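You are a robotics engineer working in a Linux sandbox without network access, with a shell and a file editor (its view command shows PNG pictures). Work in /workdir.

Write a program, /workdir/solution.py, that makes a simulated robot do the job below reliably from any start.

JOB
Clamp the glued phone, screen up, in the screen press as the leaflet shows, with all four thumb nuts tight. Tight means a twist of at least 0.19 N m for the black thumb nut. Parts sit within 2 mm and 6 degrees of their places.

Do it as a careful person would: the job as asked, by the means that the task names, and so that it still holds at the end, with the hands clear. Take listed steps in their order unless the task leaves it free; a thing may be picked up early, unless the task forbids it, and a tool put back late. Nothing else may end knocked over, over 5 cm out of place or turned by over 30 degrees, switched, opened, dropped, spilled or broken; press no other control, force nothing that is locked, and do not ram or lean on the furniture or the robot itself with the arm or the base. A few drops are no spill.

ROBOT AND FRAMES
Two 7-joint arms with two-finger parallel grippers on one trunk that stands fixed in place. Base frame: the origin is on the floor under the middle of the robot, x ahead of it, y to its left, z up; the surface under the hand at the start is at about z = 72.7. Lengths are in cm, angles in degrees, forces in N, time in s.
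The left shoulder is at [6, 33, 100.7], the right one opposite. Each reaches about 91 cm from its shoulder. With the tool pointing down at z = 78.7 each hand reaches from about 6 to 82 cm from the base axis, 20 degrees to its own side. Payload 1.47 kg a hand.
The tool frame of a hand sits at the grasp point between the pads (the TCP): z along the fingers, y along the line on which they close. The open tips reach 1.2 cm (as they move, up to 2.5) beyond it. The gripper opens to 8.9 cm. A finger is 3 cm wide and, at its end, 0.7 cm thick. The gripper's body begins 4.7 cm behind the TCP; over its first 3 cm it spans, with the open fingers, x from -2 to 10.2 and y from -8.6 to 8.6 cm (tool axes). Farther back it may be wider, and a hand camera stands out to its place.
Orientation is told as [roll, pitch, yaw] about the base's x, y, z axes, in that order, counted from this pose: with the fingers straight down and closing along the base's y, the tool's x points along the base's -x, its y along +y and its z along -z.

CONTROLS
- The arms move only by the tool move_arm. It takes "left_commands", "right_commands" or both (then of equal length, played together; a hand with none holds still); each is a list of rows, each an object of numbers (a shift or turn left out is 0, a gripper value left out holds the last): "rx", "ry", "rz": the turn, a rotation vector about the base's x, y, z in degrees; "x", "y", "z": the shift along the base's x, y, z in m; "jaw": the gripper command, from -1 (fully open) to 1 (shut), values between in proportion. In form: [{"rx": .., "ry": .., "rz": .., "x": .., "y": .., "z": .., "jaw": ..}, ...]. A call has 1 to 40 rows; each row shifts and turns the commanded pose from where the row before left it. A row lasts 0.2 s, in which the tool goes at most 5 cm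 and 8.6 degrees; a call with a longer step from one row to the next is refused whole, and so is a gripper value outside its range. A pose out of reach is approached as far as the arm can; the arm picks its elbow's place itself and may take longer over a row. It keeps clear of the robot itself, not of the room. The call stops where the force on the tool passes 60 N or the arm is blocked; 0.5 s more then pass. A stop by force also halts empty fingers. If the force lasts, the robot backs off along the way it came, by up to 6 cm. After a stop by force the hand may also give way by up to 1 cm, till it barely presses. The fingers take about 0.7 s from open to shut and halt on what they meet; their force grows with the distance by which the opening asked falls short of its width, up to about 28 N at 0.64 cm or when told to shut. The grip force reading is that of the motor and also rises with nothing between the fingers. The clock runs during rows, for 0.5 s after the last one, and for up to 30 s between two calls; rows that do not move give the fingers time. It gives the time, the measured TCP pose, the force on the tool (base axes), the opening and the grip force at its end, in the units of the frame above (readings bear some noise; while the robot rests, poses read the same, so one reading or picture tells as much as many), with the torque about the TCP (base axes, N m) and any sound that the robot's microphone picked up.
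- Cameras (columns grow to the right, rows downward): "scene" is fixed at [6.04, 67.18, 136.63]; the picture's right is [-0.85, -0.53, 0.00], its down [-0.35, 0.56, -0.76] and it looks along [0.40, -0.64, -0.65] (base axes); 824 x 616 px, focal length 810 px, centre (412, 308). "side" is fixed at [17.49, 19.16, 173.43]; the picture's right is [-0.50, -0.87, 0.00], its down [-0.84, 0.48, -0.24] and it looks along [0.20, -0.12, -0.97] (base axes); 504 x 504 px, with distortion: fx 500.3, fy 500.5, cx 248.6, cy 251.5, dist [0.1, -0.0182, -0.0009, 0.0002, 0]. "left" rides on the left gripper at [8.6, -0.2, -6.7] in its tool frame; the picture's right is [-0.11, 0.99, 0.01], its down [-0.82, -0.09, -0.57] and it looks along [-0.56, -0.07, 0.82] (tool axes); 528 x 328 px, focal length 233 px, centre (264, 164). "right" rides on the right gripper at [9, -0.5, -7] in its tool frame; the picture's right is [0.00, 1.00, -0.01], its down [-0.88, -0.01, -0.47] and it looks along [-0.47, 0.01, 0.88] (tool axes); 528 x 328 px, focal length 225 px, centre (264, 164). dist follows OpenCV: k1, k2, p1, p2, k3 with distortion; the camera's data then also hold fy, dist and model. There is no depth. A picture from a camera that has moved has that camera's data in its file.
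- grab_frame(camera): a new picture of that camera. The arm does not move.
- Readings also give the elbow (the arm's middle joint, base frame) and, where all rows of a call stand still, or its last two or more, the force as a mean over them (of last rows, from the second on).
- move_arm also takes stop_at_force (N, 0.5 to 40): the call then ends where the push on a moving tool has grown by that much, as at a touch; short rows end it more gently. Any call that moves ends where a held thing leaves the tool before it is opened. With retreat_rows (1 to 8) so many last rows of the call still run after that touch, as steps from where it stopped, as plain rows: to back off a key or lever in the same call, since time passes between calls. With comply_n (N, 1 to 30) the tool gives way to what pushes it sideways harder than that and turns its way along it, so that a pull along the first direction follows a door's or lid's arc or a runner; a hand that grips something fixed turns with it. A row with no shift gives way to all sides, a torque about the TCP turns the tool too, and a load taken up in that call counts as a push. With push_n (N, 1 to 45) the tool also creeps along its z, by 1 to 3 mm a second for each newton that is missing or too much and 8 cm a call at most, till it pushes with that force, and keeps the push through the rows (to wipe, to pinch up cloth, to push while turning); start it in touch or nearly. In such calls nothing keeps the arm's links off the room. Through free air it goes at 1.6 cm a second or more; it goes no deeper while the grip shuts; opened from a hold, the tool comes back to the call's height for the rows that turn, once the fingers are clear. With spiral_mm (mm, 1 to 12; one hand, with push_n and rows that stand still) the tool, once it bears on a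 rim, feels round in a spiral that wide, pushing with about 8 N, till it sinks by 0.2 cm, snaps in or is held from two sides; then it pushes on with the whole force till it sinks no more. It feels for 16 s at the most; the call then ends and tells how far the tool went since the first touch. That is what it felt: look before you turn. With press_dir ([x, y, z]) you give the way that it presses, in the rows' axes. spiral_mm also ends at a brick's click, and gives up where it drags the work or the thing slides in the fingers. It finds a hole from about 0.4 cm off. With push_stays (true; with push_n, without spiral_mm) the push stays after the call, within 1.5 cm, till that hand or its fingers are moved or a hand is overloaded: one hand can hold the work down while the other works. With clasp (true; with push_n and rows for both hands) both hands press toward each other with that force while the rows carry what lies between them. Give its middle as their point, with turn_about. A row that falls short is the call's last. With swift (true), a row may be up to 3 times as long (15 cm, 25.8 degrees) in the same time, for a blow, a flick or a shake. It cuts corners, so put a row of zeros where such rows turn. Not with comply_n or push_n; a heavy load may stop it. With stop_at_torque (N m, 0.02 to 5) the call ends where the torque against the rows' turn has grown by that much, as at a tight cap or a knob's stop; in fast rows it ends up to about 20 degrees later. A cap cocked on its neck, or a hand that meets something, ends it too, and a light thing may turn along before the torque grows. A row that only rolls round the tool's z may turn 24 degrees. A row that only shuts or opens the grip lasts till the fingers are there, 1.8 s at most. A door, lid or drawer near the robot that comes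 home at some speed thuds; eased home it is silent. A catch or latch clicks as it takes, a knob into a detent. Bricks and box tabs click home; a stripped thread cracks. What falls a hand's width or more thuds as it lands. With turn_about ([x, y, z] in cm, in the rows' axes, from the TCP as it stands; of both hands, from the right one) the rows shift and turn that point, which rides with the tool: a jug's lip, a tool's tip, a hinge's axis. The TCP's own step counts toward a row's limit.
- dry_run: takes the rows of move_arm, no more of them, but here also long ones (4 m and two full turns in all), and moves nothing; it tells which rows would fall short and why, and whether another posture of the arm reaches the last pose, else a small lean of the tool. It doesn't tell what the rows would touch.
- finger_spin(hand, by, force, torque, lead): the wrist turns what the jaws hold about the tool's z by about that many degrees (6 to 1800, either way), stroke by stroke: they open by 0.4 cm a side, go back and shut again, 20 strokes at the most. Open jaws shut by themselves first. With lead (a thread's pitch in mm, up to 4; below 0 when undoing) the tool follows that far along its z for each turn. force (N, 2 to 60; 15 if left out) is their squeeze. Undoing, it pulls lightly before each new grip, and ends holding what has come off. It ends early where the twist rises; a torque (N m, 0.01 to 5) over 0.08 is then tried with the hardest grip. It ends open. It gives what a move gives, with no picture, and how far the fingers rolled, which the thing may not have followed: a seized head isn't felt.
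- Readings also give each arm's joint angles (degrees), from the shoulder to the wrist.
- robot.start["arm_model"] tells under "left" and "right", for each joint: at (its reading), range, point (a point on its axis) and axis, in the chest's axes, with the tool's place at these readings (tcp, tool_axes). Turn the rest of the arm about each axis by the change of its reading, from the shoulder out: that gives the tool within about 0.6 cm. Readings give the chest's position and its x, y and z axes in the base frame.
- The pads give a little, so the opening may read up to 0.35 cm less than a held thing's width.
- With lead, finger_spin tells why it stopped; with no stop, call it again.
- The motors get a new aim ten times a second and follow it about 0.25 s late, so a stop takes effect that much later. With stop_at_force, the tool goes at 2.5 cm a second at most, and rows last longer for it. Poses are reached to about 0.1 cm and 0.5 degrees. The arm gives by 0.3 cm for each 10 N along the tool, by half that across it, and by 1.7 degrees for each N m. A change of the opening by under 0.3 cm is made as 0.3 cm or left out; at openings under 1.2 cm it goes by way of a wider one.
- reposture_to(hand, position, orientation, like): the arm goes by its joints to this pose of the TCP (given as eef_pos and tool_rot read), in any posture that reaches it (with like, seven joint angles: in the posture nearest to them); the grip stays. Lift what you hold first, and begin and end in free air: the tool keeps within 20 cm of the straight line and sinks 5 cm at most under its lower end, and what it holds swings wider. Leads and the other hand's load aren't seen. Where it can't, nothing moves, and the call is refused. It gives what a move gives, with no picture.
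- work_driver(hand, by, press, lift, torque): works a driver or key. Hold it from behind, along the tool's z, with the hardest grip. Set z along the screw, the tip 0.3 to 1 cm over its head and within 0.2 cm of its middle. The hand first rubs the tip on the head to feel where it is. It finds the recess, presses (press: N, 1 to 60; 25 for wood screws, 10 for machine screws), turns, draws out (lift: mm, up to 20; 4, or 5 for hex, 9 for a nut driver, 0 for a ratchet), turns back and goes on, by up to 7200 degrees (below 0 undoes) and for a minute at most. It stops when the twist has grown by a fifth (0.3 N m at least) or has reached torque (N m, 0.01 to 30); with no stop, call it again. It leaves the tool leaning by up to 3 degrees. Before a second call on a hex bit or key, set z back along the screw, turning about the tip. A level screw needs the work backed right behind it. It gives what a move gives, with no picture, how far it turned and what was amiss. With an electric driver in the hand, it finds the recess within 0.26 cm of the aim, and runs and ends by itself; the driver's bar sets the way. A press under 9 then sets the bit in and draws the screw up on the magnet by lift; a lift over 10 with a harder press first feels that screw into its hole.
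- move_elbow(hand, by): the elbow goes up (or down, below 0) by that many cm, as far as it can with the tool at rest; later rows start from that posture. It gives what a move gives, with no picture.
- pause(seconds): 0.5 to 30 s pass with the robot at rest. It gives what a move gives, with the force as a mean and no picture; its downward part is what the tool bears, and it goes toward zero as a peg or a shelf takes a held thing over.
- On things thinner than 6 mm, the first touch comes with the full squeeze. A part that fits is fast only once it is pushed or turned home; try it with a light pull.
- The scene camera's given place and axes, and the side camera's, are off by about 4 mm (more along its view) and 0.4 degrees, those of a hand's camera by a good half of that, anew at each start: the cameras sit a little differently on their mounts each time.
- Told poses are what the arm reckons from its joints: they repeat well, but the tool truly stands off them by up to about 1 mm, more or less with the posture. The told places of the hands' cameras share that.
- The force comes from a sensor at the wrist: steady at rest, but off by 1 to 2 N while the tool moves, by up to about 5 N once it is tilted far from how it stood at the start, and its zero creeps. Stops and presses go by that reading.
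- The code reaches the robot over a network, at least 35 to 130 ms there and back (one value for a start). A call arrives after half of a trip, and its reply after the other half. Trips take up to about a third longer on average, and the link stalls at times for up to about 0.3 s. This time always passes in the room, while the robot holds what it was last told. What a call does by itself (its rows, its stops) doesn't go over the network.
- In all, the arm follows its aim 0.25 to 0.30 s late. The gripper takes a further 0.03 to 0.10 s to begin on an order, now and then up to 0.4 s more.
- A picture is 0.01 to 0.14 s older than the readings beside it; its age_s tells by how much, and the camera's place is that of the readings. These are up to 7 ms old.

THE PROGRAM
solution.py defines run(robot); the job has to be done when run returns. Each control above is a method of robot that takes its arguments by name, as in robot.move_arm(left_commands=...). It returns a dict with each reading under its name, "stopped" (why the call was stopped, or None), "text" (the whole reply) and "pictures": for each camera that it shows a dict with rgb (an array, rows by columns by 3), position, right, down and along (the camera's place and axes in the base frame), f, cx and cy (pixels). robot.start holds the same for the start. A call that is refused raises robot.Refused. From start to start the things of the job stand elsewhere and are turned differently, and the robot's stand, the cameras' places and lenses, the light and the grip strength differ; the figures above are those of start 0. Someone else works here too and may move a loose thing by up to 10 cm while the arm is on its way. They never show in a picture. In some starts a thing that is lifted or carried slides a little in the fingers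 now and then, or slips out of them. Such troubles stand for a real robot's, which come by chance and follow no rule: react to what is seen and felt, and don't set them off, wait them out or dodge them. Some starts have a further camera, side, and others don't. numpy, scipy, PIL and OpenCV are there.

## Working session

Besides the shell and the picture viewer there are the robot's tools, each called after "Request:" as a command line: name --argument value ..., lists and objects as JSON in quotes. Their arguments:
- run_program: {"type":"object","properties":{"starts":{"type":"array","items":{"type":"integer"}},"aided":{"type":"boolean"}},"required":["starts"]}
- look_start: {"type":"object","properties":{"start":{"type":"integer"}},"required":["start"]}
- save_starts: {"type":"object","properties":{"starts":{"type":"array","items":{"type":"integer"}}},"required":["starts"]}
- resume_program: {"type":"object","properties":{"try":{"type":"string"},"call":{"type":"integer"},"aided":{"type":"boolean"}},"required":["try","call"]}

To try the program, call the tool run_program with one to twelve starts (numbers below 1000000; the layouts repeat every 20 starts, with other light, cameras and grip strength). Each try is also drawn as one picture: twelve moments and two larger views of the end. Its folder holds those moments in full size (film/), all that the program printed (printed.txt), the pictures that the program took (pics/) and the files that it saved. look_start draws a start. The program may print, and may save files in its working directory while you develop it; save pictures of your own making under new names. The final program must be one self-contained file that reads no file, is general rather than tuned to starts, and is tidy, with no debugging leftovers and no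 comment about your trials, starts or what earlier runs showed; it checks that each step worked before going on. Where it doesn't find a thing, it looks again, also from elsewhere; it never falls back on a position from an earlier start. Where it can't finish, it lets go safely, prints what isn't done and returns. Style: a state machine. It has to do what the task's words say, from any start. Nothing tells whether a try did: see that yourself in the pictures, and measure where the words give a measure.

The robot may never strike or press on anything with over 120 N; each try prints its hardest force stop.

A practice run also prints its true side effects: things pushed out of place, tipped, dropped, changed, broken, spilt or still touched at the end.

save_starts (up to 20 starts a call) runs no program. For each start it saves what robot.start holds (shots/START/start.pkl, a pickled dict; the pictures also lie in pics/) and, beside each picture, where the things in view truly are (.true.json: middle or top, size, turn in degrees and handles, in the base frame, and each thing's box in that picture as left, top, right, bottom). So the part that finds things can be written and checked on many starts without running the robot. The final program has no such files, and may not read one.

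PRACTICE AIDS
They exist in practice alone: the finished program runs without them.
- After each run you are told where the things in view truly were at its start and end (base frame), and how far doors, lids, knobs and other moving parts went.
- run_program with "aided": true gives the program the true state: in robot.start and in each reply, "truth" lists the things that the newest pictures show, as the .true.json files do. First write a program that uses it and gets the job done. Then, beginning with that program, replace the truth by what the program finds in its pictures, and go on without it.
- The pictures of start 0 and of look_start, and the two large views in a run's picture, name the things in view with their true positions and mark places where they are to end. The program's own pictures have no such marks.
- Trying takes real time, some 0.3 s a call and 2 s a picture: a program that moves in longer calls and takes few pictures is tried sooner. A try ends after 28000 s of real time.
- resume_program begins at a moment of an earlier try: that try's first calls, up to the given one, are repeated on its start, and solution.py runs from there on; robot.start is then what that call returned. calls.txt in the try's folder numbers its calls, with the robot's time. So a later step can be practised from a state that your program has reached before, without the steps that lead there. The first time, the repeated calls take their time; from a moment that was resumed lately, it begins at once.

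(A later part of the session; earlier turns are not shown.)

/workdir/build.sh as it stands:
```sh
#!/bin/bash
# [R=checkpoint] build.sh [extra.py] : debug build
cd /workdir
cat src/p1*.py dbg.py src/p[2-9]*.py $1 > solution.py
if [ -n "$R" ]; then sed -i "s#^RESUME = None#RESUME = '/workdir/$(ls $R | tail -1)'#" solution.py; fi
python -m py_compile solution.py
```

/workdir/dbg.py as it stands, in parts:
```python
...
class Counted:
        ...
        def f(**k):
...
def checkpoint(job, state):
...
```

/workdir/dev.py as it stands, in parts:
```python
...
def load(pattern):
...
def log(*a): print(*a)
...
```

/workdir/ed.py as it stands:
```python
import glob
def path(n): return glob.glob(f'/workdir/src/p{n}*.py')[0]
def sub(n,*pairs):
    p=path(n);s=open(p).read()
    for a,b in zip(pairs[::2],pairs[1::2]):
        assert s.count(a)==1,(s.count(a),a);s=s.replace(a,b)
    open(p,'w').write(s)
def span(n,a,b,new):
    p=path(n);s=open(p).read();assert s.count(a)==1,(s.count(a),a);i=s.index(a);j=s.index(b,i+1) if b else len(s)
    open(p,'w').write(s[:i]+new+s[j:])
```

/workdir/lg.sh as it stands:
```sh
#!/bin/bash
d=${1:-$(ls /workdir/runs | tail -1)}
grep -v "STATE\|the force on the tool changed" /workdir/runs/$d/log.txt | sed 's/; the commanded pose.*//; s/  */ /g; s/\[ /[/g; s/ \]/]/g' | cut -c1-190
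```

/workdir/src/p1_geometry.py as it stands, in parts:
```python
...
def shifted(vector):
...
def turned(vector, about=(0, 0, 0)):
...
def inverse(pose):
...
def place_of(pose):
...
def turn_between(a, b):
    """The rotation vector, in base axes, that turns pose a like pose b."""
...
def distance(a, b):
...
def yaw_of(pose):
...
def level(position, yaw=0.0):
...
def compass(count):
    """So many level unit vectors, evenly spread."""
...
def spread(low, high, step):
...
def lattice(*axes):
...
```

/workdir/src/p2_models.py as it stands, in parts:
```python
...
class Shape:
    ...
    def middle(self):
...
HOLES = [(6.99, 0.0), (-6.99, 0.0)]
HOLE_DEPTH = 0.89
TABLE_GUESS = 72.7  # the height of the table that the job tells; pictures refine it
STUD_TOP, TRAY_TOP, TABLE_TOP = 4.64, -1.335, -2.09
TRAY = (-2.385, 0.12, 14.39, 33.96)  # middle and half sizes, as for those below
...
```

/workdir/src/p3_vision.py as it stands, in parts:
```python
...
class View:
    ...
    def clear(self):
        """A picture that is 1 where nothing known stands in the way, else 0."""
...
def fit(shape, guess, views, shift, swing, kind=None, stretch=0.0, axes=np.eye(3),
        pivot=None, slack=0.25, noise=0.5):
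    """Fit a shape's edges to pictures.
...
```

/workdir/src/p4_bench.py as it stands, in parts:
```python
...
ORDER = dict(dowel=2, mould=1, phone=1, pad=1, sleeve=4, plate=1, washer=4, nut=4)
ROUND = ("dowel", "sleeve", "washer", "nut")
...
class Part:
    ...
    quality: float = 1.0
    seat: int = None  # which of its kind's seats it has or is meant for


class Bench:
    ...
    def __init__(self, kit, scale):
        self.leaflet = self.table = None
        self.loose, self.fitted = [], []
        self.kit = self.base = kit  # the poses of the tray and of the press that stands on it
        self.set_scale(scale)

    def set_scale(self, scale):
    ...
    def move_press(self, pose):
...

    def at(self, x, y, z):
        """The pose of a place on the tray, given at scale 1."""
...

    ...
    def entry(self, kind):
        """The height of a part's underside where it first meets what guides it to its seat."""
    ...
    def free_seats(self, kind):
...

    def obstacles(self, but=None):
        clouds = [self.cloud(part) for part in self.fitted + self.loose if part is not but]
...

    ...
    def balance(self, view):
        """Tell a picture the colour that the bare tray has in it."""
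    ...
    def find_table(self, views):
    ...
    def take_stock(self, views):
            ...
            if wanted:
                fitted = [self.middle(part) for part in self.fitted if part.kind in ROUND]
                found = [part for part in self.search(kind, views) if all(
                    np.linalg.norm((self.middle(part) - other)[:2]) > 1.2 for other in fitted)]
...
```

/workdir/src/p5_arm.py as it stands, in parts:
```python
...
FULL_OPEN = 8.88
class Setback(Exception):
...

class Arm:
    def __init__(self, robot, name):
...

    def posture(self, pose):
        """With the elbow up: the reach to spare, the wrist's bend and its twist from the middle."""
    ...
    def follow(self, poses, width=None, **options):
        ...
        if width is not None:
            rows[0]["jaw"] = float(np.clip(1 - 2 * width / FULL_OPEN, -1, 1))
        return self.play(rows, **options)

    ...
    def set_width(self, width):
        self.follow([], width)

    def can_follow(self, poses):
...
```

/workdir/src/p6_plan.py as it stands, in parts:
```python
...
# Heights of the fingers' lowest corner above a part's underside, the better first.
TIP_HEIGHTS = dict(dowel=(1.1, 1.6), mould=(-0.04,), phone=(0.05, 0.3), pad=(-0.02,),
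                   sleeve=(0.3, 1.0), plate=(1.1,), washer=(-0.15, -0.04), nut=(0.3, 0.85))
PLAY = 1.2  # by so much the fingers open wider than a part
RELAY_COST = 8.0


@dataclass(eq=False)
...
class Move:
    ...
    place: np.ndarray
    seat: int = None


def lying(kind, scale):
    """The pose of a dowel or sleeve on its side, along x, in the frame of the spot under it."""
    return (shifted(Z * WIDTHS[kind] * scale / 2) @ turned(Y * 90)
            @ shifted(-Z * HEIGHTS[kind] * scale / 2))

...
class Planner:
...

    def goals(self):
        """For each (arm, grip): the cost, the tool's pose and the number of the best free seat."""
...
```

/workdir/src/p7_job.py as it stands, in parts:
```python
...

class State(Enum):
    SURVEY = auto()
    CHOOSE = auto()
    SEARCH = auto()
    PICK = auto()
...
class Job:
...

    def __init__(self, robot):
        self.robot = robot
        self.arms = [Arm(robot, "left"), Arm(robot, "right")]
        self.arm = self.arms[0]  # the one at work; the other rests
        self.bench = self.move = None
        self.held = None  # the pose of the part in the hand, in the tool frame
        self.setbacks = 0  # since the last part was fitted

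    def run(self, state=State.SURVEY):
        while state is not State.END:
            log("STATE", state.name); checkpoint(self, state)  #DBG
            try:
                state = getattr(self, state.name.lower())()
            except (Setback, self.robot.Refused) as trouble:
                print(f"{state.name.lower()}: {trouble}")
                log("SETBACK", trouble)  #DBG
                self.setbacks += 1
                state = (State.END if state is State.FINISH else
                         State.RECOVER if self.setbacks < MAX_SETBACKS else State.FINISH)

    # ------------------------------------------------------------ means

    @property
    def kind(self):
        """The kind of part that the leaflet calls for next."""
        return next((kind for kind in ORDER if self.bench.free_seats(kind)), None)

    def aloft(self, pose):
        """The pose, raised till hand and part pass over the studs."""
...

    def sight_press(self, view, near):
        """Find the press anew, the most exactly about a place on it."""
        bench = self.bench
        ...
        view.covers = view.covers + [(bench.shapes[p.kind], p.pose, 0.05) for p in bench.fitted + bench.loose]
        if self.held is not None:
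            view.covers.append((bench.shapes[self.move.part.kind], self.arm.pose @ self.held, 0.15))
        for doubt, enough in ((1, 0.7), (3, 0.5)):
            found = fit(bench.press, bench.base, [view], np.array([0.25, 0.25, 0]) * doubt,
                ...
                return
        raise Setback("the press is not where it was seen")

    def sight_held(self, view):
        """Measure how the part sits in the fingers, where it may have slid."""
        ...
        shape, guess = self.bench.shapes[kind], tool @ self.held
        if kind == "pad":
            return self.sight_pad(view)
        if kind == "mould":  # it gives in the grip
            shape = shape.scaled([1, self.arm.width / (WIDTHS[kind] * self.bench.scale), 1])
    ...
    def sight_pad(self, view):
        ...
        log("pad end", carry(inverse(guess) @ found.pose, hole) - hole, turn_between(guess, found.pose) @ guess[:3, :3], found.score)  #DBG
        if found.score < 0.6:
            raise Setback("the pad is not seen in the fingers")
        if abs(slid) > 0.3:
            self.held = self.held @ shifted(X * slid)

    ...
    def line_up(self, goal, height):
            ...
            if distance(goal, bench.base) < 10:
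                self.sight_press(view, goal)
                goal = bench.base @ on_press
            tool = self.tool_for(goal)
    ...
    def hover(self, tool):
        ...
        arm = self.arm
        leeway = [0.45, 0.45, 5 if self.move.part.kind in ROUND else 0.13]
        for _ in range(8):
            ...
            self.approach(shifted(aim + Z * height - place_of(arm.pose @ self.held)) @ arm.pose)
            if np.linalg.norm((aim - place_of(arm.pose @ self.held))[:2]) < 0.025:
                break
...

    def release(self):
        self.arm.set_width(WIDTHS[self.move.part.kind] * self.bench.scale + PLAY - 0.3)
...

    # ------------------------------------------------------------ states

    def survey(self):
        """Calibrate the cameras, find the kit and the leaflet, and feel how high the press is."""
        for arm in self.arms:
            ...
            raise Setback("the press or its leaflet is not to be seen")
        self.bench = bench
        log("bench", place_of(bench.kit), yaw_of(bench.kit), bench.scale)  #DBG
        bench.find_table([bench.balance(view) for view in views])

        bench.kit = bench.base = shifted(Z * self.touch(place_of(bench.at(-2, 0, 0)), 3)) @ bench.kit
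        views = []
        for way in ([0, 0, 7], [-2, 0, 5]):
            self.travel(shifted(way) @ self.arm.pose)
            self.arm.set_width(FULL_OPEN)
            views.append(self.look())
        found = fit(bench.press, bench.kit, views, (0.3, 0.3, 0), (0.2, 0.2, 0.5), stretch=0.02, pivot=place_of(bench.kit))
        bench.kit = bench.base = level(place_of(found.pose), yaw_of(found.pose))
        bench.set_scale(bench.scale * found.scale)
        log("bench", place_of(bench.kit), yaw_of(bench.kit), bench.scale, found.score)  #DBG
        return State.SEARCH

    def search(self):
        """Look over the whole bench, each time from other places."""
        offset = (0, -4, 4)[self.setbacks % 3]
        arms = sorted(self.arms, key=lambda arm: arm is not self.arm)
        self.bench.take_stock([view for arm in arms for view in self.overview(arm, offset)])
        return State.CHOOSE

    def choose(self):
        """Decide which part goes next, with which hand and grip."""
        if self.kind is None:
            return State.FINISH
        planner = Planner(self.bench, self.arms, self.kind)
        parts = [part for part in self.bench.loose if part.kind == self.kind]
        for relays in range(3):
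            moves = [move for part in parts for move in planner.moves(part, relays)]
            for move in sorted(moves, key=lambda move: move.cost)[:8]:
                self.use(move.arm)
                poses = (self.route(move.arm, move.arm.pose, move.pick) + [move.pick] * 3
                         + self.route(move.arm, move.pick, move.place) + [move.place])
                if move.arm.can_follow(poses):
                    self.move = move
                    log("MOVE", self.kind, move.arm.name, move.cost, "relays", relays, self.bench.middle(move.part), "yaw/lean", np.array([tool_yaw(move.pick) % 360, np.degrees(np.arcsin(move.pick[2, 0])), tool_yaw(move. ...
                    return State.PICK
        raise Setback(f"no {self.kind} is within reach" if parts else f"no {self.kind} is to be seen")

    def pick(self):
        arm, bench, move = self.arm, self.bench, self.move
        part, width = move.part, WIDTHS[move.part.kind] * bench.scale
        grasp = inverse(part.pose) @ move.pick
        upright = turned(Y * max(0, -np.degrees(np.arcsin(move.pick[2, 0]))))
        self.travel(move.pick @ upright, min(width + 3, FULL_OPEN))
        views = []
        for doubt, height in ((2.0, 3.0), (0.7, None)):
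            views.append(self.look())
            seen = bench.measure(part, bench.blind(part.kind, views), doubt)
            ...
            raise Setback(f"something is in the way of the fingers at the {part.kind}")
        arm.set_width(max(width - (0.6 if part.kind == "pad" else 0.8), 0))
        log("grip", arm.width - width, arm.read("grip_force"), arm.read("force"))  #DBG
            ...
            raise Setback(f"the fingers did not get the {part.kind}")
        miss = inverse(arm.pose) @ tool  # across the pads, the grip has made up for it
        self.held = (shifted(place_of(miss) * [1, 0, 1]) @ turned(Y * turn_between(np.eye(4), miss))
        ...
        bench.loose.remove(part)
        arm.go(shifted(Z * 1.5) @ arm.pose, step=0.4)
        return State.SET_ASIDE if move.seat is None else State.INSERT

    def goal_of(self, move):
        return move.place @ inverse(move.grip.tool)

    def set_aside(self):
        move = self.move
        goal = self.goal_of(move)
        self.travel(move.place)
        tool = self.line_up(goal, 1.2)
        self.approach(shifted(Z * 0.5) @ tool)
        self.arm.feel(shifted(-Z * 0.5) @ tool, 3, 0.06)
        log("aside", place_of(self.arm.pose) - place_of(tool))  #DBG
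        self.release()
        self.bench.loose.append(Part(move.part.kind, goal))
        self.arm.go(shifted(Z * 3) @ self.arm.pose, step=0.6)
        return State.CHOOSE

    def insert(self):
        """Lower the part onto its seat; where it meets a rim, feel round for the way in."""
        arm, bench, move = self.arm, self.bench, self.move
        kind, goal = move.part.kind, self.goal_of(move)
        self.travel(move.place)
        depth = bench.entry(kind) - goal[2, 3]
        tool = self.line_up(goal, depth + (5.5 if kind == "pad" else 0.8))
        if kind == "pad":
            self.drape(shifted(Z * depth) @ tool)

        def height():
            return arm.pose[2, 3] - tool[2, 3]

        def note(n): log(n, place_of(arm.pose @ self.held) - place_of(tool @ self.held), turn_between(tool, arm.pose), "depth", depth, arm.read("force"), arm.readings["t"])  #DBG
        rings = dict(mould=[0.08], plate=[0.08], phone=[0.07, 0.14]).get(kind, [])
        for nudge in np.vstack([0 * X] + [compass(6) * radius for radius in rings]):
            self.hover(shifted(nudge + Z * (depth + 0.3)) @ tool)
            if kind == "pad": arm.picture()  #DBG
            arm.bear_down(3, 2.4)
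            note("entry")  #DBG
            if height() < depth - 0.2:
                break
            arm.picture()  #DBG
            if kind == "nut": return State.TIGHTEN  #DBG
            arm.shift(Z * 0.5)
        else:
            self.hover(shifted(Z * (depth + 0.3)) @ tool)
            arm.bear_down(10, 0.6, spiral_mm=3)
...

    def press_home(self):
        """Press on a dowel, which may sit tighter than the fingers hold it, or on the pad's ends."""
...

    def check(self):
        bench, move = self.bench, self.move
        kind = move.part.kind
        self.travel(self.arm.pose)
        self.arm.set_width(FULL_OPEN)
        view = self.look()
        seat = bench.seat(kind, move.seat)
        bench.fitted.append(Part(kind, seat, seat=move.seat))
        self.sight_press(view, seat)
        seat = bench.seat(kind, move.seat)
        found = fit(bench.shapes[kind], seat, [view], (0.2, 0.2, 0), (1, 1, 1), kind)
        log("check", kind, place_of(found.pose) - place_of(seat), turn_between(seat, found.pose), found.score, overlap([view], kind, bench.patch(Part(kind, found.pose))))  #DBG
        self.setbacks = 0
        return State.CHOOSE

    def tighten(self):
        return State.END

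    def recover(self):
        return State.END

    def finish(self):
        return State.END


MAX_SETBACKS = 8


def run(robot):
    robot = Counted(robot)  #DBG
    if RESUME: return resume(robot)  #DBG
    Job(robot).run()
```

```bash
cd /workdir; ./lg.sh | grep -v "seen\|down \[\|held \[\|press \[" | cut -c1-150
```

```text
[513] start 0 [-0.01 -0. 0.84] 210.4 [-2.2 -1.8 3.1] [0.02, -0.04, -0.02] 2.8 921.1 []
[519] stroke 300 [0.03 0.12 0.83] 60.7 [-2.1 1.6 2.3] [0.07, -0.03, -0.04] 2.67 939.6 []
[525] stroke 599 [-0.04 -0.01 0.73] 60.9 [-2.2 1.3 2.] [-0.01, -0.05, -0.01] 2.85 958.4 []
[531] stroke 899 [-0.03 0.01 0.6] 60.4 [-0.8 0.3 -0.3] [0.0, -0.06, -0.02] 2.88 975.9 []
[537] stroke 1199 [0.03 0.09 0.47] 60.2 [0.1 3.4 -0.1] [0.1, 0.0, 0.01] 2.67 993.8 []
[543] stroke 1500 [-0.05 -0.02 0.42] 60.0 [-1. -0.5 2.8] [0.07, -0.09, 0.01] 2.85 1012.5 []
[549] stroke 1800 [-0.02 0.03 0.29] 60.6 [-0.8 0.5 -0.3] [0.01, -0.05, -0.02] 2.88 1029.9 []
[555] stroke 2100 [0.01 0.06 0.17] 60.3 [-2.2 2.4 -0.1] [-0.02, -0.09, 0.01] 2.67 1049.8 []
[561] stroke 2400 [0.01 0.08 0.1] 60.5 [-0.3 3.2 1.3] [0.01, -0.21, 0.0] 2.85 1067.7 []
[566] stop: stopped in row 26 (right hand): the torque grew by the amount asked
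[566] stroke 2584 [-0.01 -0.01 0.06] 175.7 [0.4 -0.1 -0.1] [0.02, -0.15, -0.04] 2.85 1082.0 []
[569] re [-0.02 -0.01 0.06] 270.7 [-4.6 -1.6 2.] [0.01, -0.07, 0.03] 2.88 1088.2 []
[570] stop: stopped in row 3 (right hand): the torque grew by the amount asked
[570] tq 0.15 [-0.02 -0.01 0.06] 267.7 [-1.7 0.1 0.] [-0.06, -0.14, -0.08] 2.88 1089.3 []
[573] re [-0.02 -0.01 0.06] 270.0 [-0.8 -1.1 0.7] [0.03, 0.05, -0.06] 2.88 1093.1 []
[574] stop: stopped in row 3 (right hand): the torque grew by the amount asked
[574] tq 0.2 [-0.03 -0.01 0.06] 267.1 [-1.4 -0.7 1.7] [0.02, 0.0, -0.13] 2.88 1094.3 []
[577] re [-0.02 -0.03 -0.04] 270.1 [-0.4 -0.4 0.1] [-0.05, 0.06, -0.01] 2.88 1098.7 []
[578] stop: stopped in row 5 (right hand): the torque grew by the amount asked
[578] tq 0.26 [-0.02 -0.03 -0.04] 262.7 [-0.4 0.4 0.] [-0.07, -0.18, -0.22] 2.88 1101.0 []
[581] re [-0.02 -0.03 -0.03] 270.5 [-0.8 -0.3 0.3] [-0.1, -0.08, 0.06] 2.88 1105.5 []
[582] stop: stopped in row 3 (right hand): the torque grew by the amount asked
[582] tq 0.26 [-0.02 -0.03 -0.05] 268.7 [-0.9 -0.5 -0.2] [0.02, -0.06, -0.2] 2.85 1106.6 []
[587] check nut [0. -0.01 0.] [0.08 -0.01 0.] 0.985 0.799
[588] MOVE nut right 0.322 relays 0 [33.82 -11.5 74.15] yaw/lean [209.7 0.31 210.1 0.] seat 1 [44.28 -4.17 80.61]
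[595] grip -0.058 27.4 [-0.4 -0.2 -0.2]
[610] entry [-0.03 -0.01 0.82] [-0.22 -0.01 -0.] depth 1.603 [-4.4 -3.5 5.9] 1150.5
[610] start 1 [-0.03 -0.01 0.82] 210.2 [-4.4 -3.5 5.9] [-0.06, -0.03, 0.01] 2.73 1150.5 []
[615] stroke 300 [-0.1 -0.1 0.78] 67.3 [-3.1 -3.9 5.4] [-0.01, -0.01, 0.02] 2.88 1162.3 []
[620] stroke 601 [-0.03 0.03 0.72] 66.7 [-1.7 -2.1 3.9] [0.0, -0.05, 0.01] 2.73 1175.2 []
[625] stroke 901 [-0.04 0. 0.56] 66.8 [-1.4 -1.6 3.4] [0.01, -0.08, -0.01] 2.85 1188.0 []
[630] stroke 1201 [-0.04 0.02 0.47] 67.2 [-2.4 -0.2 3.] [0.02, -0.11, 0.01] 2.88 1200.9 []
[635] stroke 1502 [-0.03 0.04 0.45] 66.9 [-3.7 -0.5 5.6] [0.01, 0.03, -0.01] 2.73 1214.9 []
[640] stroke 1802 [-0.07 -0.07 0.24] 67.2 [-4.1 -3. 5.3] [-0.08, -0.07, 0.02] 2.85 1228.0 []
[645] stroke 2102 [-0.04 -0.02 0.2] 67.1 [-3. -0.4 3.4] [0.04, -0.15, 0.01] 2.88 1240.9 []
[650] stroke 2402 [-0.05 -0.01 0.05] 67.0 [-2.1 1.6 2.1] [0.08, 0.0, 0.0] 2.73 1253.8 []
[655] stop: stopped in row 9 (right hand): the torque grew by the amount asked
[655] stroke 2583 [-0.05 -0.02 0.06] 186.0 [0.8 -0.2 -0.2] [0.22, -0.09, -0.1] 2.85 1265.3 []
[658] re [-0.07 -0.01 0.02] 277.6 [-3.1 -1.6 0.6] [-0.03, -0.07, 0.01] 2.85 1272.1 []
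[659] stop: stopped in row 6 (right hand): the torque grew by the amount asked
[659] tq 0.26 [-0.06 0. 0.02] 267.7 [-1.4 -0.1 -0.1] [-0.04, -0.08, -0.09] 2.85 1275.2 []
[662] re [-0.03 0.06 0.] 277.2 [-3.9 -2.6 1.5] [-0.04, -0.01, -0.01] 2.67 1279.7 []
[663] stop: stopped in row 2 (right hand): the torque grew by the amount asked
[663] tq 0.26 [-0.04 0.06 0.] 276.1 [-1.2 0.8 0.] [-0.12, -0.09, -0.2] 2.67 1280.7 []
[668] check nut [-0.01 -0.01 0.] [-0.11 0.04 0.] 0.982 0.795
[670] MOVE nut left 1.003 relays 0 [31.17 -1.05 73.31] yaw/lean [134.7 0.6 150.24 0.] seat 0 [55.49 5.23 81.16]
[677] grip -0.038 27.4 [-0.3 0. 0.2]
[692] entry [-0.02 0.05 0.9] [-0.05 -0.09 -0.1] depth 1.603 [-1.7 0.6 3.2] 1329.6
[692] start 2 [-0.02 0.05 0.9] 150.1 [-1.7 0.6 3.2] [-0.03, 0.01, 0.0] 2.73 1329.6 []
[693] t: 1392.8
 1090.0 7
[693] spin [-0.13 0.08 0.66] 320.2 [-0.2 0.2 0.3] [-0.03, 0.0, 0.01] 4.12 1392.8 []
[694] stop: the grip shut on nothing
[694] t: 1453.7
 720.0 5
[694] spin [0.01 0.17 0.71] 140.5 [-0.3 0.2 0.6] [-0.05, 0.02, 0.01] 0.0 1453.7 []
[699] check nut [-0.15 0.13 0.] [0.25 0.41 0.] 0.889 0.791
[701] MOVE nut right 2.415 relays 0 [32.75 -35.43 73.6] yaw/lean [59.69 9.03 225.08 10.] seat 3 [44.05 4.8 80.83]
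[708] grip -0.038 27.3 [-0.7 -0.4 0.]
[723] entry [0.04 0.05 1.67] [-0.14 0.14 0.02] depth 1.603 [-1. -0.1 2.9] 1506.3
[724] start 3 [0.04 0.05 1.67] 225.5 [-1. -0.1 2.9] [0.03, -0.13, 0.0] 2.73 1506.3 []
[729] stroke 300 [0.06 0.07 0.75] 73.9 [-1. -0.5 1.9] [0.02, -0.09, 0.0] 2.05 1516.3 []
[734] stroke 600 [0.12 0.01 -0.29] 74.1 [-2.5 -1.1 5.1] [0.0, -0.04, 0.0] 1.95 1528.0 []
[739] stroke 901 [0.06 0.03 -0.29] 73.9 [-1.8 -1.4 4.1] [0.0, -0.05, 0.01] 1.95 1540.1 []
[744] stroke 1201 [0.07 0.07 -0.28] 74.1 [-0.8 -0.3 1.2] [0.06, -0.09, 0.0] 1.95 1551.8 []
[749] stroke 1501 [0.03 0.09 -0.32] 74.0 [-1.6 -0.9 3.8] [0.01, -0.07, 0.0] 1.95 1563.5 []
[754] stroke 1801 [-0.07 0.07 -0.32] 74.1 [-2.1 -1.4 4.1] [0.03, -0.05, 0.02] 2.0 1575.2 []
[759] stroke 2102 [-0.01 0.07 -0.31] 73.9 [-1.3 -1.2 2.7] [-0.02, -0.08, 0.02] 1.95 1587.7 []
[764] stroke 2402 [0.03 0.07 -0.29] 73.9 [-0.7 -0.8 3.7] [0.01, -0.06, 0.0] 1.95 1599.2 []
[769] stroke 2702 [0.04 0.02 -0.32] 73.9 [-2.7 -1.1 4.1] [0.03, -0.04, 0.01] 2.0 1611.3 []
[774] stroke 3002 [0.1 0.07 -0.29] 74.0 [-0.9 -0.2 4.3] [0.04, -0.08, 0.01] 2.0 1624.3 []
[779] stroke 3303 [-0.17 0.09 -0.45] 74.0 [-5. -0.9 4.2] [0.01, 0.05, 0.02] 2.05 1636.4 []
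[784] stroke 3603 [0.08 0.03 -0.3] 73.7 [-1.5 -1.7 4.3] [0.01, -0.09, 0.0] 2.0 1648.9 []
[789] stroke 3904 [0.03 0.05 -0.3] 73.8 [-1.9 -0.6 4.1] [0.03, -0.08, 0.03] 2.0 1661.0 []
[794] stroke 4204 [0.02 -0.01 -0.29] 73.4 [-2.3 -1.2 4.] [0.0, -0.09, 0.02] 2.05 1673.2 []
[797] re [-0.02 -0.17 0.06] 285.0 [-0.8 0. 0.] [-0.03, -0.13, 0.0] 2.0 1683.2 []
[798] tq 0.26 [-0.14 -0.04 0.03] 205.0 [-1. -0.1 0.2] [0.02, -0.16, 0.01] 2.0 1691.8 []
[801] re [-0.03 -0.06 0.16] 284.2 [-0.8 -0.2 0.2] [0.02, -0.15, 0.0] 2.0 1697.6 []
[802] tq 0.4 [-0.11 -0.06 0.2] 204.3 [-0.9 -0.1 0.3] [-0.01, -0.15, 0.01] 2.0 1706.3 []
[805] re [0.05 -0.14 0.18] 284.2 [-0.8 0. 0.1] [-0.02, -0.15, 0.0] 2.0 1712.0 []
[806] tq 0.6 [-0.07 -0.06 0.16] 204.2 [-0.8 0. -0.1] [-0.01, -0.12, 0.02] 2.0 1720.7 []
[809] re [0.01 -0.08 0.13] 284.2 [-0.8 -0.3 0.3] [0.04, -0.14, 0.01] 2.0 1726.5 []
[810] tq 0.9 [-0.08 -0.04 0.18] 204.2 [-0.6 -0.3 0.] [0.06, -0.11, 0.01] 2.0 1735.1 []
[815] check nut [0.01 0.85 0.] [0.14 0.2 -0.] 0.488 0.128
```

```bash
cd /workdir && for d in runs/*; do echo $d $(stat -c %y $d/calls.txt | cut -c12-19) $(ls -tr --time-style=+%T -l $d | sed -n 2p | awk '{print $6}') $(tail -1 $d/calls.txt | cut -c1-20); done | head -32; nproc; python - <<'EOF'
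import re
L=[l.split() for l in open('/workdir/runs/030_start0/calls.txt')]
import collections
t=[float(l[1]) for l in L];c=collections.Counter();n=collections.Counter()
for i in range(1,513): c[L[i][3]]+=t[i]-t[i-1];n[L[i][3]]+=1
print(c,n)
print([round(t[i]-t[i-1],1) for i in range(610,622)],[round(t[i]-t[i-1],1) for i in range(729,740)])
EOF
```

```text
runs/002_start1 15:36:11
runs/004_start0 00:00:00 00:00:00 42 37.6 s finger_spi
runs/005_start0 00:00:00 00:00:00 147 192.5 s grab_fra
runs/006_start1 00:00:00 00:00:00 24 35.1 s move_arm
runs/006_start10 00:00:00 00:00:00 24 36.7 s move_arm
runs/006_start13 00:00:00 00:00:00 24 35.9 s move_arm
runs/006_start5 00:00:00 00:00:00 24 33.9 s move_arm
runs/006_start8 00:00:00 00:00:00 24 33.8 s move_arm
runs/006_start9 00:00:00 00:00:00 24 35.7 s move_arm
runs/007_start0 00:00:00 00:00:00 74 179.5 s grab_fram
runs/008_start0 00:00:00 00:00:00 30 95.5 s move_arm
runs/009_start0 00:00:00 00:00:00 63 122.5 s move_arm
runs/010_start0 00:00:00 00:00:00 65 131.3 s grab_fram
runs/011_start0 00:00:00 00:00:00 72 131.4 s grab_fram
runs/012_start0 00:00:00 00:00:00 78 156.6 s grab_fram
runs/013_start0 00:00:00 00:00:00 93 191.6 s grab_fram
runs/014_start0 00:00:00 00:00:00 60 134.4 s move_arm
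runs/015_start0 00:00:00 00:00:00 91 187.0 s grab_fram
runs/016_start0 00:00:00 00:00:00 137 262.9 s move_arm
runs/017_start0 00:00:00 00:00:00 88 199.2 s move_arm
runs/018_start0 00:00:00 00:00:00 179 364.3 s grab_fra
runs/019_start0 00:00:00 00:00:00 125 181.4 s move_arm
runs/020_start0 00:00:00 00:00:00 275 480.9 s grab_fra
runs/021_start0 00:00:00 00:00:00 220 414.2 s grab_fra
runs/022_start0 00:00:00 00:00:00 218 417.0 s grab_fra
runs/023_start0 00:00:00 00:00:00 342 648.8 s grab_fra
runs/024_start0 00:00:00 00:00:00 193 358.9 s grab_fra
runs/025_start0 00:00:00 00:00:00 193 354.7 s grab_fra
runs/026_start0 00:00:00 00:00:00 217 375.3 s grab_fra
runs/027_start0 00:00:00 00:00:00 208 389.6 s grab_fra
runs/028_start0 00:00:00 00:00:00 422 775.0 s grab_fra
runs/029_start0 00:00:00 00:00:00 517 926.8 s grab_fra
2
Counter({'move_arm': 892.5999999999998, 'grab_frame': 10.70000000000024, 'reposture_to': 8.2, 'dry_run': 8.199999999999989}) Counter({'move_arm': 387, 'grab_frame': 108, 'dry_run': 15, 'reposture_to': 2})
[1.6, 2.9, 1.2, 1.8, 4.3, 1.7, 3.8, 1.3, 1.8, 4.3, 1.6, 3.9] [1.2, 3.9, 1.3, 1.2, 4.1, 1.7, 3.8, 1.3, 1.2, 4.1, 1.7]stat: cannot statx 'runs/002_start1/calls.txt': No such file or directory
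tail: cannot open 'runs/002_start1/calls.txt' for reading: No such file or directory
```

```bash
cd /workdir && cp -r src src_bak1 && python - <<'EOF'
from ed import *
sub(2,'HOLE_DEPTH = 0.89\n','HOLE_DEPTH = 0.89\nTHREAD, PITCH = 0.82, 0.125  # a nut slides down its stud till it is THREAD above the washer\n')
# ---- bench
sub(4,'''    def at(self, x, y, z):''','''    def find_again(self, views):
        """Follow the tray and the press, should they have been pushed."""
        def followed(shape, pose):
            for reach in (0, 10):
                ways = lattice(spread(-reach, reach, 2.5), spread(-reach, reach, 2.5), [0])
                best = max((fit(shape, shifted(way) @ pose, views, (0.7, 0.7, 0), (0, 0, 2 + reach / 2),
                                slack=0.7) for way in ways), key=lambda f: f.score)
                if best.score > 0.55:
                    moved = distance(best.pose, pose) + abs(turn_between(pose, best.pose)[2]) / 4
                    log("again", moved, best.score, reach)  #DBG
                    return best.pose if moved > 0.5 else pose
            return pose

        self.kit = followed(self.tray, self.kit)
        self.move_press(followed(self.press, self.base))

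    def at(self, x, y, z):''',
'''    def obstacles(self, but=None):''','''    @property
    def due(self):
        """The kind of part that the leaflet calls for next."""
        return next((kind for kind in ORDER if self.free_seats(kind)), None)

    def obstacles(self, but=None):''',
'''                fitted = [self.middle(part) for part in self.fitted if part.kind in ROUND]
''','''                alike = (kind, "dowel") if kind == self.due else ROUND
                fitted = [self.middle(part) for part in self.fitted if part.kind in alike]
''')
# ---- arm
sub(5,'''    def posture(self, pose):''','''    def twist_about(self, point):
        """The torque on the tool about an upright axis through the point, in N m."""
        lever = (place_of(self.pose) - point) / 100
        return self.read("ft_torque")[2] + np.cross(lever, self.read("force"))[2]

    def posture(self, pose):''',
'''            rows[0]["jaw"] = float(np.clip(1 - 2 * width / FULL_OPEN, -1, 1))
''','''            rows[0].update(jaw_row(width))
''','''        self.follow([], width)
''','''        self.play([jaw_row(width)])
''','''class Arm:''','''def jaw_row(width):
    return dict(jaw=float(np.clip(1 - 2 * width / FULL_OPEN, -1, 1)))


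class Arm:''')
# ---- planner
sub(6,'pad=(-0.02,)','pad=(-0.02, 0.15)','''    def goals(self):''','''    def strokes(self, nut, busy):
        """Ways to turn a nut on its stud, the best first: (arm, clockwise poses of the tool)."""
        obstacles, ways = self.bench.obstacles(nut), []
        for arm, grip in itertools.product(self.arms, self.grips[::len(TIP_HEIGHTS["nut"])]):
            tools = [nut.pose @ turned(-Z * angle) @ grip.tool for angle in np.arange(0, 360, NOTCH)]
            first = np.argmax([arm.posture(tool)[2] for tool in tools])
            for free, run in itertools.groupby(tools[first:] + tools[:first], key=lambda tool: (
                    self.strain(arm, tool) < 4.5 and arm.posture(tool)[0] > 1.2
                    and self.crowding(tool, obstacles) < 0.5)):
                run = list(run)
                if free and len(run) > 5:
                    upright = run[0][2, 2] < -0.999
                    ways.append((len(run) * (1 + upright) * (1 + 0.2 * (arm is busy)), arm, run))
        return [way[1:] for way in sorted(ways, key=lambda way: -way[0])]

    def goals(self):''','RELAY_COST = 8.0\n','RELAY_COST = 8.0\nNOTCH = 7.5  # the turn from one pose of a stroke to the next\n')
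# ---- job
span(7,'    def __init__(self, robot):','    def aloft(','''    def __init__(self, robot):
        self.robot = robot
        self.arms = [Arm(robot, "left"), Arm(robot, "right")]
        self.arm = self.arms[0]  # the one at work; the other rests
        self.bench = self.move = None
        self.held = None  # the pose of the part in the hand, in the tool frame
        self.slack = []  # the nuts on the studs that are yet to be proved tight
        self.setbacks = 0  # since the last step that worked

    def run(self, state=State.SURVEY):
        while state is not State.END:
            log("STATE", state.name); checkpoint(self, state)  #DBG
            try:
                state = getattr(self, state.name.lower())()
            except (Setback, self.robot.Refused, ValueError, cv2.error) as trouble:
                print(f"{state.name.lower()}: {str(trouble)[:100]}")
                log("SETBACK", trouble, "" if isinstance(trouble, Setback) else __import__("traceback").format_exc())  #DBG
                self.setbacks += 1
                state = (State.END if state is State.FINISH else
                         State.RECOVER if self.setbacks < MAX_SETBACKS else State.FINISH)

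    # ------------------------------------------------------------ means

''')
sub(7,'leeway = [0.45, 0.45, 5 if self.move.part.kind in ROUND else 0.13]','leeway = [0.6, 0.6, 5 if self.move.part.kind in ROUND else 0.15]','< 0.025:','< 0.03:')
span(7,'    def release(self):','    # ------------------------------------------------------------ states','''    def grip(self, kind):
        """Shut the fingers on a part; tells whether they have it."""
        self.arm.set_width(WIDTHS[kind] * self.bench.scale - (0.6 if kind == "pad" else 0.8))
        return self.has(kind)

    def has(self, kind):
        low, high = dict(pad=(-0.7, -0.3), mould=(-0.7, 0.2)).get(kind, (-0.4, 0.25))
        return low < self.arm.width - WIDTHS[kind] * self.bench.scale < high

    def release(self, kind):
        self.arm.set_width(WIDTHS[kind] * self.bench.scale + PLAY - 0.3)
        self.held = None

    def put_down(self, tool):
        """Lower the held part till it rests, at about this pose of the tool, and let go."""
        self.arm.feel(shifted(Z * 0.5) @ tool, 5, 0.4)
        self.arm.feel(shifted(-Z * 0.5) @ tool, 3, 0.06)
        log("put down", place_of(self.arm.pose) - place_of(tool))  #DBG
        self.release(self.move.part.kind)

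    def rise(self):
        """Draw the hand straight up; tells whether it came free."""
        return not self.arm.feel(self.aloft(self.arm.pose), 12, 0.5)

    def empty_hand(self):
        """Put a held part back, or leave it where it sticks, and get the hand clear."""
        arm, move = self.arm, self.move
        if self.held is not None and self.has(move.part.kind) and self.rise():
            arm.follow(self.route(arm, arm.pose, move.pick))
            self.put_down(shifted(Z * (move.pick[2, 3] - arm.pose[2, 3])) @ arm.pose)
        else:
            arm.set_width(arm.width + 1.0)
        self.held = None
        self.rise()

    def shows(self, part, height=0.0, leeway=0.25):
        """Whether a picture, from here or else from aside, shows a part so high over its seat."""
        bench, kind, start = self.bench, part.kind, self.arm.pose
        for way in (0 * X, -4 * X + 3 * Y, -4 * X - 3 * Y):
            self.travel(shifted(way) @ start)
            if kind not in ROUND:
                self.arm.set_width(FULL_OPEN)
            view = self.look()
            if not self.sight_press(view, part.pose, part):
                continue
            seat = shifted(Z * height) @ bench.seat(kind, part.seat)
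            doubt = dict(nut=(0.03, 0.03, 0.3), pad=(0.4, 0.3, 0)).get(kind, (0.2, 0.2, 0))
            found = fit(bench.shapes[kind], seat, [view], doubt, 1.0, kind)
            log("check", kind, place_of(found.pose) - place_of(seat), turn_between(seat, found.pose), found.score, self.arm.readings["t"])  #DBG
            if found.score > (0.78 if kind == "pad" else 0.62) and distance(found.pose, seat) < leeway:
                return True
        return False

''')
sub(7,'''    def sight_press(self, view, near):
        """Find the press anew, the most exactly about a place on it."""''','''    def sight_press(self, view, near, part):
        """Find the press anew behind a part, the most exactly about a place; tells if it's seen."""''',
'''        if self.held is not None:
            view.covers.append((bench.shapes[self.move.part.kind], self.arm.pose @ self.held, 0.15))
''','''        view.covers.append((bench.shapes[part.kind], part.pose, 0.15))
''','''                return
        raise Setback("the press is not where it was seen")
''','''                return True
        return False
''','''                self.sight_press(view, goal)
''','''                if not self.sight_press(view, goal, Part(self.move.part.kind, arm.pose @ self.held)):
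                    raise Setback("the press is not where it was seen")
''','''        if kind == "pad":
            return self.sight_pad(view)
''','''        if not self.has(kind):
            raise Setback(f"the {kind} has left the fingers")
        if kind == "pad":
            return self.sight_pad(view)
''')
span(7,'    def search(self):','    def pick(self):','''    def search(self):
        """Look over the whole bench, each time from other places."""
        offset = (0, -4, 4)[self.setbacks % 3]
        arms = sorted(self.arms, key=lambda arm: arm is not self.arm)
        views = [view for arm in arms for view in self.overview(arm, offset)]
        self.bench.find_again(views)
        self.bench.take_stock(views)
        return State.CHOOSE

    def choose(self):
        """Decide which part goes next, with which hand and grip."""
        kind = self.bench.due
        if self.slack or kind is None:
            return State.TIGHTEN if self.slack else State.FINISH
        planner = Planner(self.bench, self.arms, kind)
        parts = [part for part in self.bench.loose if part.kind == kind]
        chance = np.random.default_rng(self.setbacks)  # after setbacks, other ways get their turn

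        def rank(move):
            return move.cost + 0.3 * (move.arm is not self.arm) + chance.uniform(0, 2 * max(self.setbacks - 1, 0))

        for relays in range(3):
            moves = [move for part in parts for move in planner.moves(part, relays)]
            for move in sorted(moves, key=rank)[:8]:
                self.use(move.arm)
                poses = (self.route(move.arm, move.arm.pose, move.pick) + [move.pick] * 3
                         + self.route(move.arm, move.pick, move.place) + [move.place])
                if move.arm.can_follow(poses):
                    self.move = move
                    log("MOVE", kind, move.arm.name, move.cost, "relays", relays, self.bench.middle(move.part), "yaw/lean", np.array([tool_yaw(move.pick) % 360, np.degrees(np.arcsin(move.pick[2, 0])), tool_yaw(move.place) % 360, np.degrees(np.arcsin(move.place[2, 0]))]).round(), "seat", move.seat)  #DBG
                    return State.PICK
        raise Setback(f"no {kind} is within reach" if parts else f"no {kind} is to be seen")

''')
sub(7,'''    def pick(self):
''','''    def pick(self):
        """Measure the part from close by, grip it and lift it."""
''')
span(7,'        arm.set_width(max(width - (0.6','        miss = inverse(arm.pose)','''        if not self.grip(part.kind):
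            raise Setback(f"the fingers did not get the {part.kind}")
        log("grip", arm.width - width, arm.read("grip_force"), arm.read("force"))  #DBG
        move.pick = arm.pose
''')
sub(7,'arm.go(shifted(Z * 1.5) @ arm.pose, step=0.4)\n','''if arm.shift(Z * 1.5, 0.4) or not self.has(part.kind):
            raise Setback(f"the {part.kind} did not come up")
''')
span(7,'    def goal_of(','    def press_home(','''    def set_aside(self):
        """Put the part down where it can be taken with another grip or hand."""
        move = self.move
        self.travel(move.place)
        self.put_down(self.line_up(move.goal, 1.2))
        self.bench.loose.append(Part(move.part.kind, move.goal))
        self.arm.shift(Z * 3)
        return State.CHOOSE

    def insert(self):
        """Lower the part onto its seat; where it meets a rim, feel round for the way in."""
        arm, move = self.arm, self.move
        kind = move.part.kind
        self.travel(move.place)
        depth = self.bench.entry(kind) - move.goal[2, 3]
        tool = self.line_up(move.goal, depth + (5.5 if kind == "pad" else 0.8))
        if kind == "pad":
            self.drape(shifted(Z * depth) @ tool)

        def height():
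            return arm.pose[2, 3] - tool[2, 3]

        def note(n): log(n, place_of(arm.pose @ self.held) - place_of(tool @ self.held), turn_between(tool, arm.pose), "depth", depth, arm.read("force"), arm.readings["t"])  #DBG
        rings = dict(mould=[0.08], plate=[0.08], phone=[0.07, 0.14]).get(kind, [])
        for nudge in np.vstack([0 * X] + [compass(6) * radius for radius in rings]):
            if nudge.any():
                arm.shift(Z * 0.5)
            self.hover(shifted(nudge + Z * (depth + 0.3)) @ tool)
            arm.bear_down(3, 2.0)
            note("entry")  #DBG
            if height() < depth - 0.2:
                break
            arm.picture()  #DBG
        else:
            arm.bear_down(10, 0.6, spiral_mm=3)
            note("spiral")  #DBG
        enough = dict(dowel=depth - 0.17, nut=THREAD + 0.3).get(kind, 0.25)
        if kind != "dowel" and height() > enough - 0.1:
            arm.bear_down(5, 1.6 + 0.8 * height(), comply_n=2)
            note("sunk")  #DBG
        if kind in ("sleeve", "plate") and height() > 0.2:  # the studs are thicker below the thread
            arm.bear_down(10, 0.6, spiral_mm=2)
            note("ledge")  #DBG
        if height() > enough:
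            arm.picture()  #DBG
            raise Setback(f"the {kind} did not go down")
        self.release(kind)
        arm.shift(Z * 3, 1.0)
        return State.PRESS_HOME if kind in ("dowel", "pad") else State.CHECK

''')
span(7,'    def check(self):','MAX_SETBACKS = 8','''    def check(self):
        """Count the part as fitted if it is seen in its place; a dowel has been felt there."""
        bench, move = self.bench, self.move
        kind = move.part.kind
        part = Part(kind, bench.seat(kind, move.seat), seat=move.seat)
        if kind == "pad":
            self.use(move.arm)
            self.travel(move.place)
        if not (kind == "dowel" or (self.shows(part, THREAD, 0.5) if kind == "nut" else self.shows(part))):
            raise Setback(f"the {kind} is not seen in its place")
        bench.fitted.append(part)
        bench.move_press(bench.base)
        if kind == "nut":  # after the last one, the others are tried once more
            nuts = [other for other in bench.fitted if other.kind == kind]
            self.slack = [part] if bench.due else nuts[::-1]
        self.setbacks = 0
        return State.CHOOSE

    def tighten(self):
        """Run a nut down stroke by stroke, till it stands against the full twist."""
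        nut = self.slack[0]
        for arm, stroke in Planner(self.bench, self.arms, "nut").strokes(nut, self.arm):
            self.use(arm)
            if arm.can_follow(self.route(arm, arm.pose, stroke[0]) + stroke):
                break
        else:
            raise Setback("a nut is out of reach")
        self.travel(stroke[0], WIDTHS["nut"] * self.bench.scale + PLAY)
        self.approach(stroke[0])
        seated = nut.snug
        for _ in range(8 + int(1.6 * 360 * THREAD / PITCH / (NOTCH * (len(stroke) - 1)))):
            zero = arm.twist_about(place_of(nut.pose))
            if not self.grip("nut"):
                self.slack.remove(nut)
                self.bench.fitted.remove(nut)
                raise Setback("the nut is not on its stud")
            if seated:
                seated, tight = self.wring(nut, zero)
                if tight:
                    break
            else:
                sunk = [shifted(-Z * (0.06 + PITCH * NOTCH * n / 360)) @ tool for n, tool in enumerate(stroke)]
                seated = bool(self.sweep(sunk, stop_at_torque=0.1))
                log("stroke", place_of(arm.pose) - place_of(sunk[-1]), round(tool_yaw(arm.pose) % 360), arm.read("force"), arm.twist_about(place_of(nut.pose)) - zero, arm.width, arm.readings["t"])  #DBG
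            self.release("nut")
            reached = np.argmin([np.linalg.norm(turn_between(arm.pose, tool)) for tool in stroke])
            self.arrive(stroke[0], self.sweep(stroke[reached::-1]))
        else:
            raise Setback("the nut does not get tight")
        self.release("nut")
        arm.shift(Z * 2, 1.0)
        if not (nut.snug or self.shows(nut)):
            raise Setback("the nut is not down on its washer")
        nut.snug = True
        self.slack.remove(nut)
        self.setbacks = 0
        return State.CHOOSE

    def recover(self):
        """Try once more with a part that is still held; else empty the hand and look again."""
        if self.bench is None:
            return State.SURVEY
        if (self.held is not None and self.move.seat is not None and self.setbacks % 2
                and self.has(self.move.part.kind) and self.rise()):
            return State.INSERT
        self.empty_hand()
        return State.SEARCH if self.bench.gauged else State.GAUGE

    def finish(self):
        """Tell what is left undone, and take the hands away."""
        if self.bench is None:
            print("Not done: the press was not found, so nothing is fitted.")
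            return State.END
        undone = [f"{len(seats)} x {kind} to fit" for kind in ORDER if (seats := self.bench.free_seats(kind))]
        undone += [f"{len(self.slack)} x nut to prove tight"] * bool(self.slack)
        print(f"Not done: {', '.join(undone)}." if undone else "The phone is clamped.")
        self.empty_hand()
        self.travel(self.arm.home)
        return State.END


''')
sub(7,'''    def shows(self, part''','''    def sweep(self, stroke, **options):
        """Turn the hand round a stud, swiftly if it is upright; gives why it was stopped, or None."""
        if stroke[0][2, 2] < -0.999:
            return self.arm.follow(stroke[2:-1:3] + stroke[-1:], swift=True, **options)
        return self.arm.follow(self.arm.between(self.arm.pose, stroke[0]) + stroke[1:], **options)

    def wring(self, nut, zero):
        """Twist the gripped nut slowly; tells whether it resists, and whether it stands the twist."""
        arm, axis, start = self.arm, place_of(nut.pose), self.arm.pose
        missing = np.clip(TWIST - (arm.twist_about(axis) - zero) * TORQUE_SIGN, 0.15, 0.4)
        stopped = arm.follow([turned(-Z * angle, axis) @ start for angle in range(2, 41, 2)],
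                             stop_at_torque=float(missing))
        borne = (arm.twist_about(axis) - zero) * TORQUE_SIGN
        log("wring", missing, "turn", turn_between(start, arm.pose)[2], "borne", borne, arm.read("force"), arm.readings["t"], [l for l in arm.readings["text"].split("\\n") if "sound" in l or "crack" in l])  #DBG
        return bool(stopped), bool(stopped) and borne > TIGHT

    def shows(self, part''','''    SURVEY = auto()
''','''    SURVEY = auto()
    GAUGE = auto()
''','''"""Calibrate the cameras, find the kit and the leaflet, and feel how high the press is."""''','''"""Calibrate the cameras, and find the kit, the leaflet and the table."""''',
'''        self.bench = bench
        log("bench", place_of(bench.kit), yaw_of(bench.kit), bench.scale)  #DBG
        bench.find_table([bench.balance(view) for view in views])

''','''        log("bench", place_of(bench.kit), yaw_of(bench.kit), bench.scale)  #DBG
        bench.find_table([bench.balance(view) for view in views])
        self.bench = bench
        return State.GAUGE

    def gauge(self):
        """Feel how high the press is; close pictures then tell its size."""
        bench = self.bench
''','''        bench.set_scale(bench.scale * found.scale)
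''','''        bench.set_scale(bench.scale * found.scale)
        bench.gauged = True
''','''        bench.kit = bench.base = level(place_of(found.pose), yaw_of(found.pose))
''','''        if found.score < 0.6:
            raise Setback("the press is not where it was seen")
        bench.kit = bench.base = level(place_of(found.pose), yaw_of(found.pose))
''','return State.SEARCH if self.bench.gauged else State.GAUGE','return State.SEARCH if self.bench.gauged else State.SURVEY',
'''MAX_SETBACKS = 8


''','','''class State(Enum):''','''MAX_SETBACKS = 8  # in a row
MAX_SETBACKS = 3  #DBG
TWIST = 0.3  # N m, with which a nut is tightened
TIGHT = 0.21  # N m, which it must then bear at rest


class State(Enum):''')
s=open(path(7)).read().replace('(arm.twist_about(axis) - zero) * TORQUE_SIGN','(zero - arm.twist_about(axis))').replace('borne = (zero - arm.twist_about(axis))','borne = zero - arm.twist_about(axis)');open(path(7),'w').write(s)
sub(4,'''    seat: int = None  # which of its kind's seats it has or is meant for
''','''    seat: int = None  # which of its kind's seats it has
    snug: bool = False  # of a nut: it has been tightened
''','''        self.leaflet = self.table = None
''','''        self.leaflet = self.table = None
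        self.gauged = False  # whether its height has been felt
''')
sub(6,'''    seat: int = None

''','''    seat: int = None

    @property
    def goal(self):
        return self.place @ inverse(self.grip.tool)

''')
EOF
./build.sh; grep -n "torque" runs/030_start0/log.txt | head -3 | cut -c1-300; sed -n 35,54p dev.py; cat t11.py
```

```text
11:[566]   stop: stopped in row 26 (right hand): the torque grew by the amount asked; the commanded pose is now the measured one
14:[570]   stop: stopped in row 3 (right hand): the torque grew by the amount asked; the commanded pose is now the measured one
17:[574]   stop: stopped in row 3 (right hand): the torque grew by the amount asked; the commanded pose is now the measured one
def survey(s):
    V=[]
    for c in 'lr':
        D=load(f'runs/006_start{s}/{c}?.pkl');V+=mkviews(D,calib(D))
    return V
NAMES={'brass dowel':'dowel','blue mould':'mould','glued phone':'phone','foam pad':'pad','clear pressure plate':'plate','red stop sleeve':'sleeve','white washer':'washer','black thumb nut':'nut'}
def truth(s):
    T={}
    for f in glob.glob(f'shots/{s}/pics/*.true.json'):
        for t in json.load(open(f))['things']:
            if t['name'] in NAMES: T[tuple(t['centre'])]=t
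    return list(T.values())
def bench(s):
    V=survey(s);kit,sc=pickle.load(open(f'tmp/kit{s}.pkl','rb'))
    kit[2,3]={1:74.6,5:72.9,8:74.42,9:72.92,10:73.2,13:74.27}[s]+1.335*sc-.15
    k=fit(tray_shape().add(press_shape()).scaled(sc),kit,V,(.2,.2,0),(0,0,.3),stretch=.01,slack=1.)
    B=Bench(k.pose,sc*k.scale)
    for v in V: B.balance(v)
    return B,V
def log(*a): print(*a)
from dev import *
import dev
dev.log=lambda *a:None
class R_: start={}
A=[Arm(R_,h) for h in('left','right')]
for s in map(int,sys.argv[1:]):
    B,V=bench(s);B.find_leaflet(V[::4]);B.find_table(V);B.take_stock(V);print('==',s)
    for kind in ORDER:
        for p in [p for p in B.loose if p.kind==kind]:
            t=time.time();P=Planner(B,A,kind)
            for r in range(3):
                M=P.moves(p,r)
                if M: break
            if M:
                m=min(M,key=lambda m:m.cost);ln=lambda T:np.degrees(np.arcsin(T[2,0]))
                if r or m.cost>2.5: print(kind,B.middle(p),f't{tilt_of(p.pose):.0f} relays {r} n{len(M)} cost {m.cost:.1f} {m.arm.name} yaw {tool_yaw(m.pick)%360:.0f} lean {ln(m.pick):.0f} -> seat {m.seat} {place_of(inverse(B.kit)@m.place)} yaw {tool_yaw(m.place)%360:.0f} lean {ln(m.place):.0f} {time.time()-t:.1f}s')
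            else: print(kind,B.middle(p),'NO PLAN',len(P.holds(p.pose,p)),len(P.goals()))
            n=m.seat if M and m.seat is not None else B.free_seats(kind)[0]
            B.loose.remove(p);B.fitted.append(Part(kind,B.seat(kind,n),seat=n))
```

```bash
cd /workdir && python - <<'EOF'
import pickle
for f in ('027_start0/v0194','027_start0/v0196','027_start0/v0208'):
    r=pickle.load(open(f'runs/{f}.pkl','rb'))['last'];print({k[5:]:v for k,v in r.items() if k.startswith('left') and ('force' in k or 'torque' in k or 'rot' in k)})
EOF
```

```text
{'tool_rot': [0.2, -0.1, 179.7], 'force': [-0.2, 0.1, -0.2], 'mean force': [-0.17, 0.04, 0.0], 'ft_torque': [-0.02, -0.02, 0.0], 'grip_force': 0.1}
{'tool_rot': [0.4, -0.1, 179.7], 'force': [-1.0, 0.3, 3.3], 'mean force': [-1.06, 0.26, 2.79], 'ft_torque': [-0.11, 0.02, -0.02], 'grip_force': 0.9}
{'tool_rot': [1.5, 0.4, 176.1], 'force': [0.4, -0.2, 5.2], 'mean force': [0.25, -0.7, 5.72], 'ft_torque': [-0.15, -0.02, 0.0], 'grip_force': 0.5}
```

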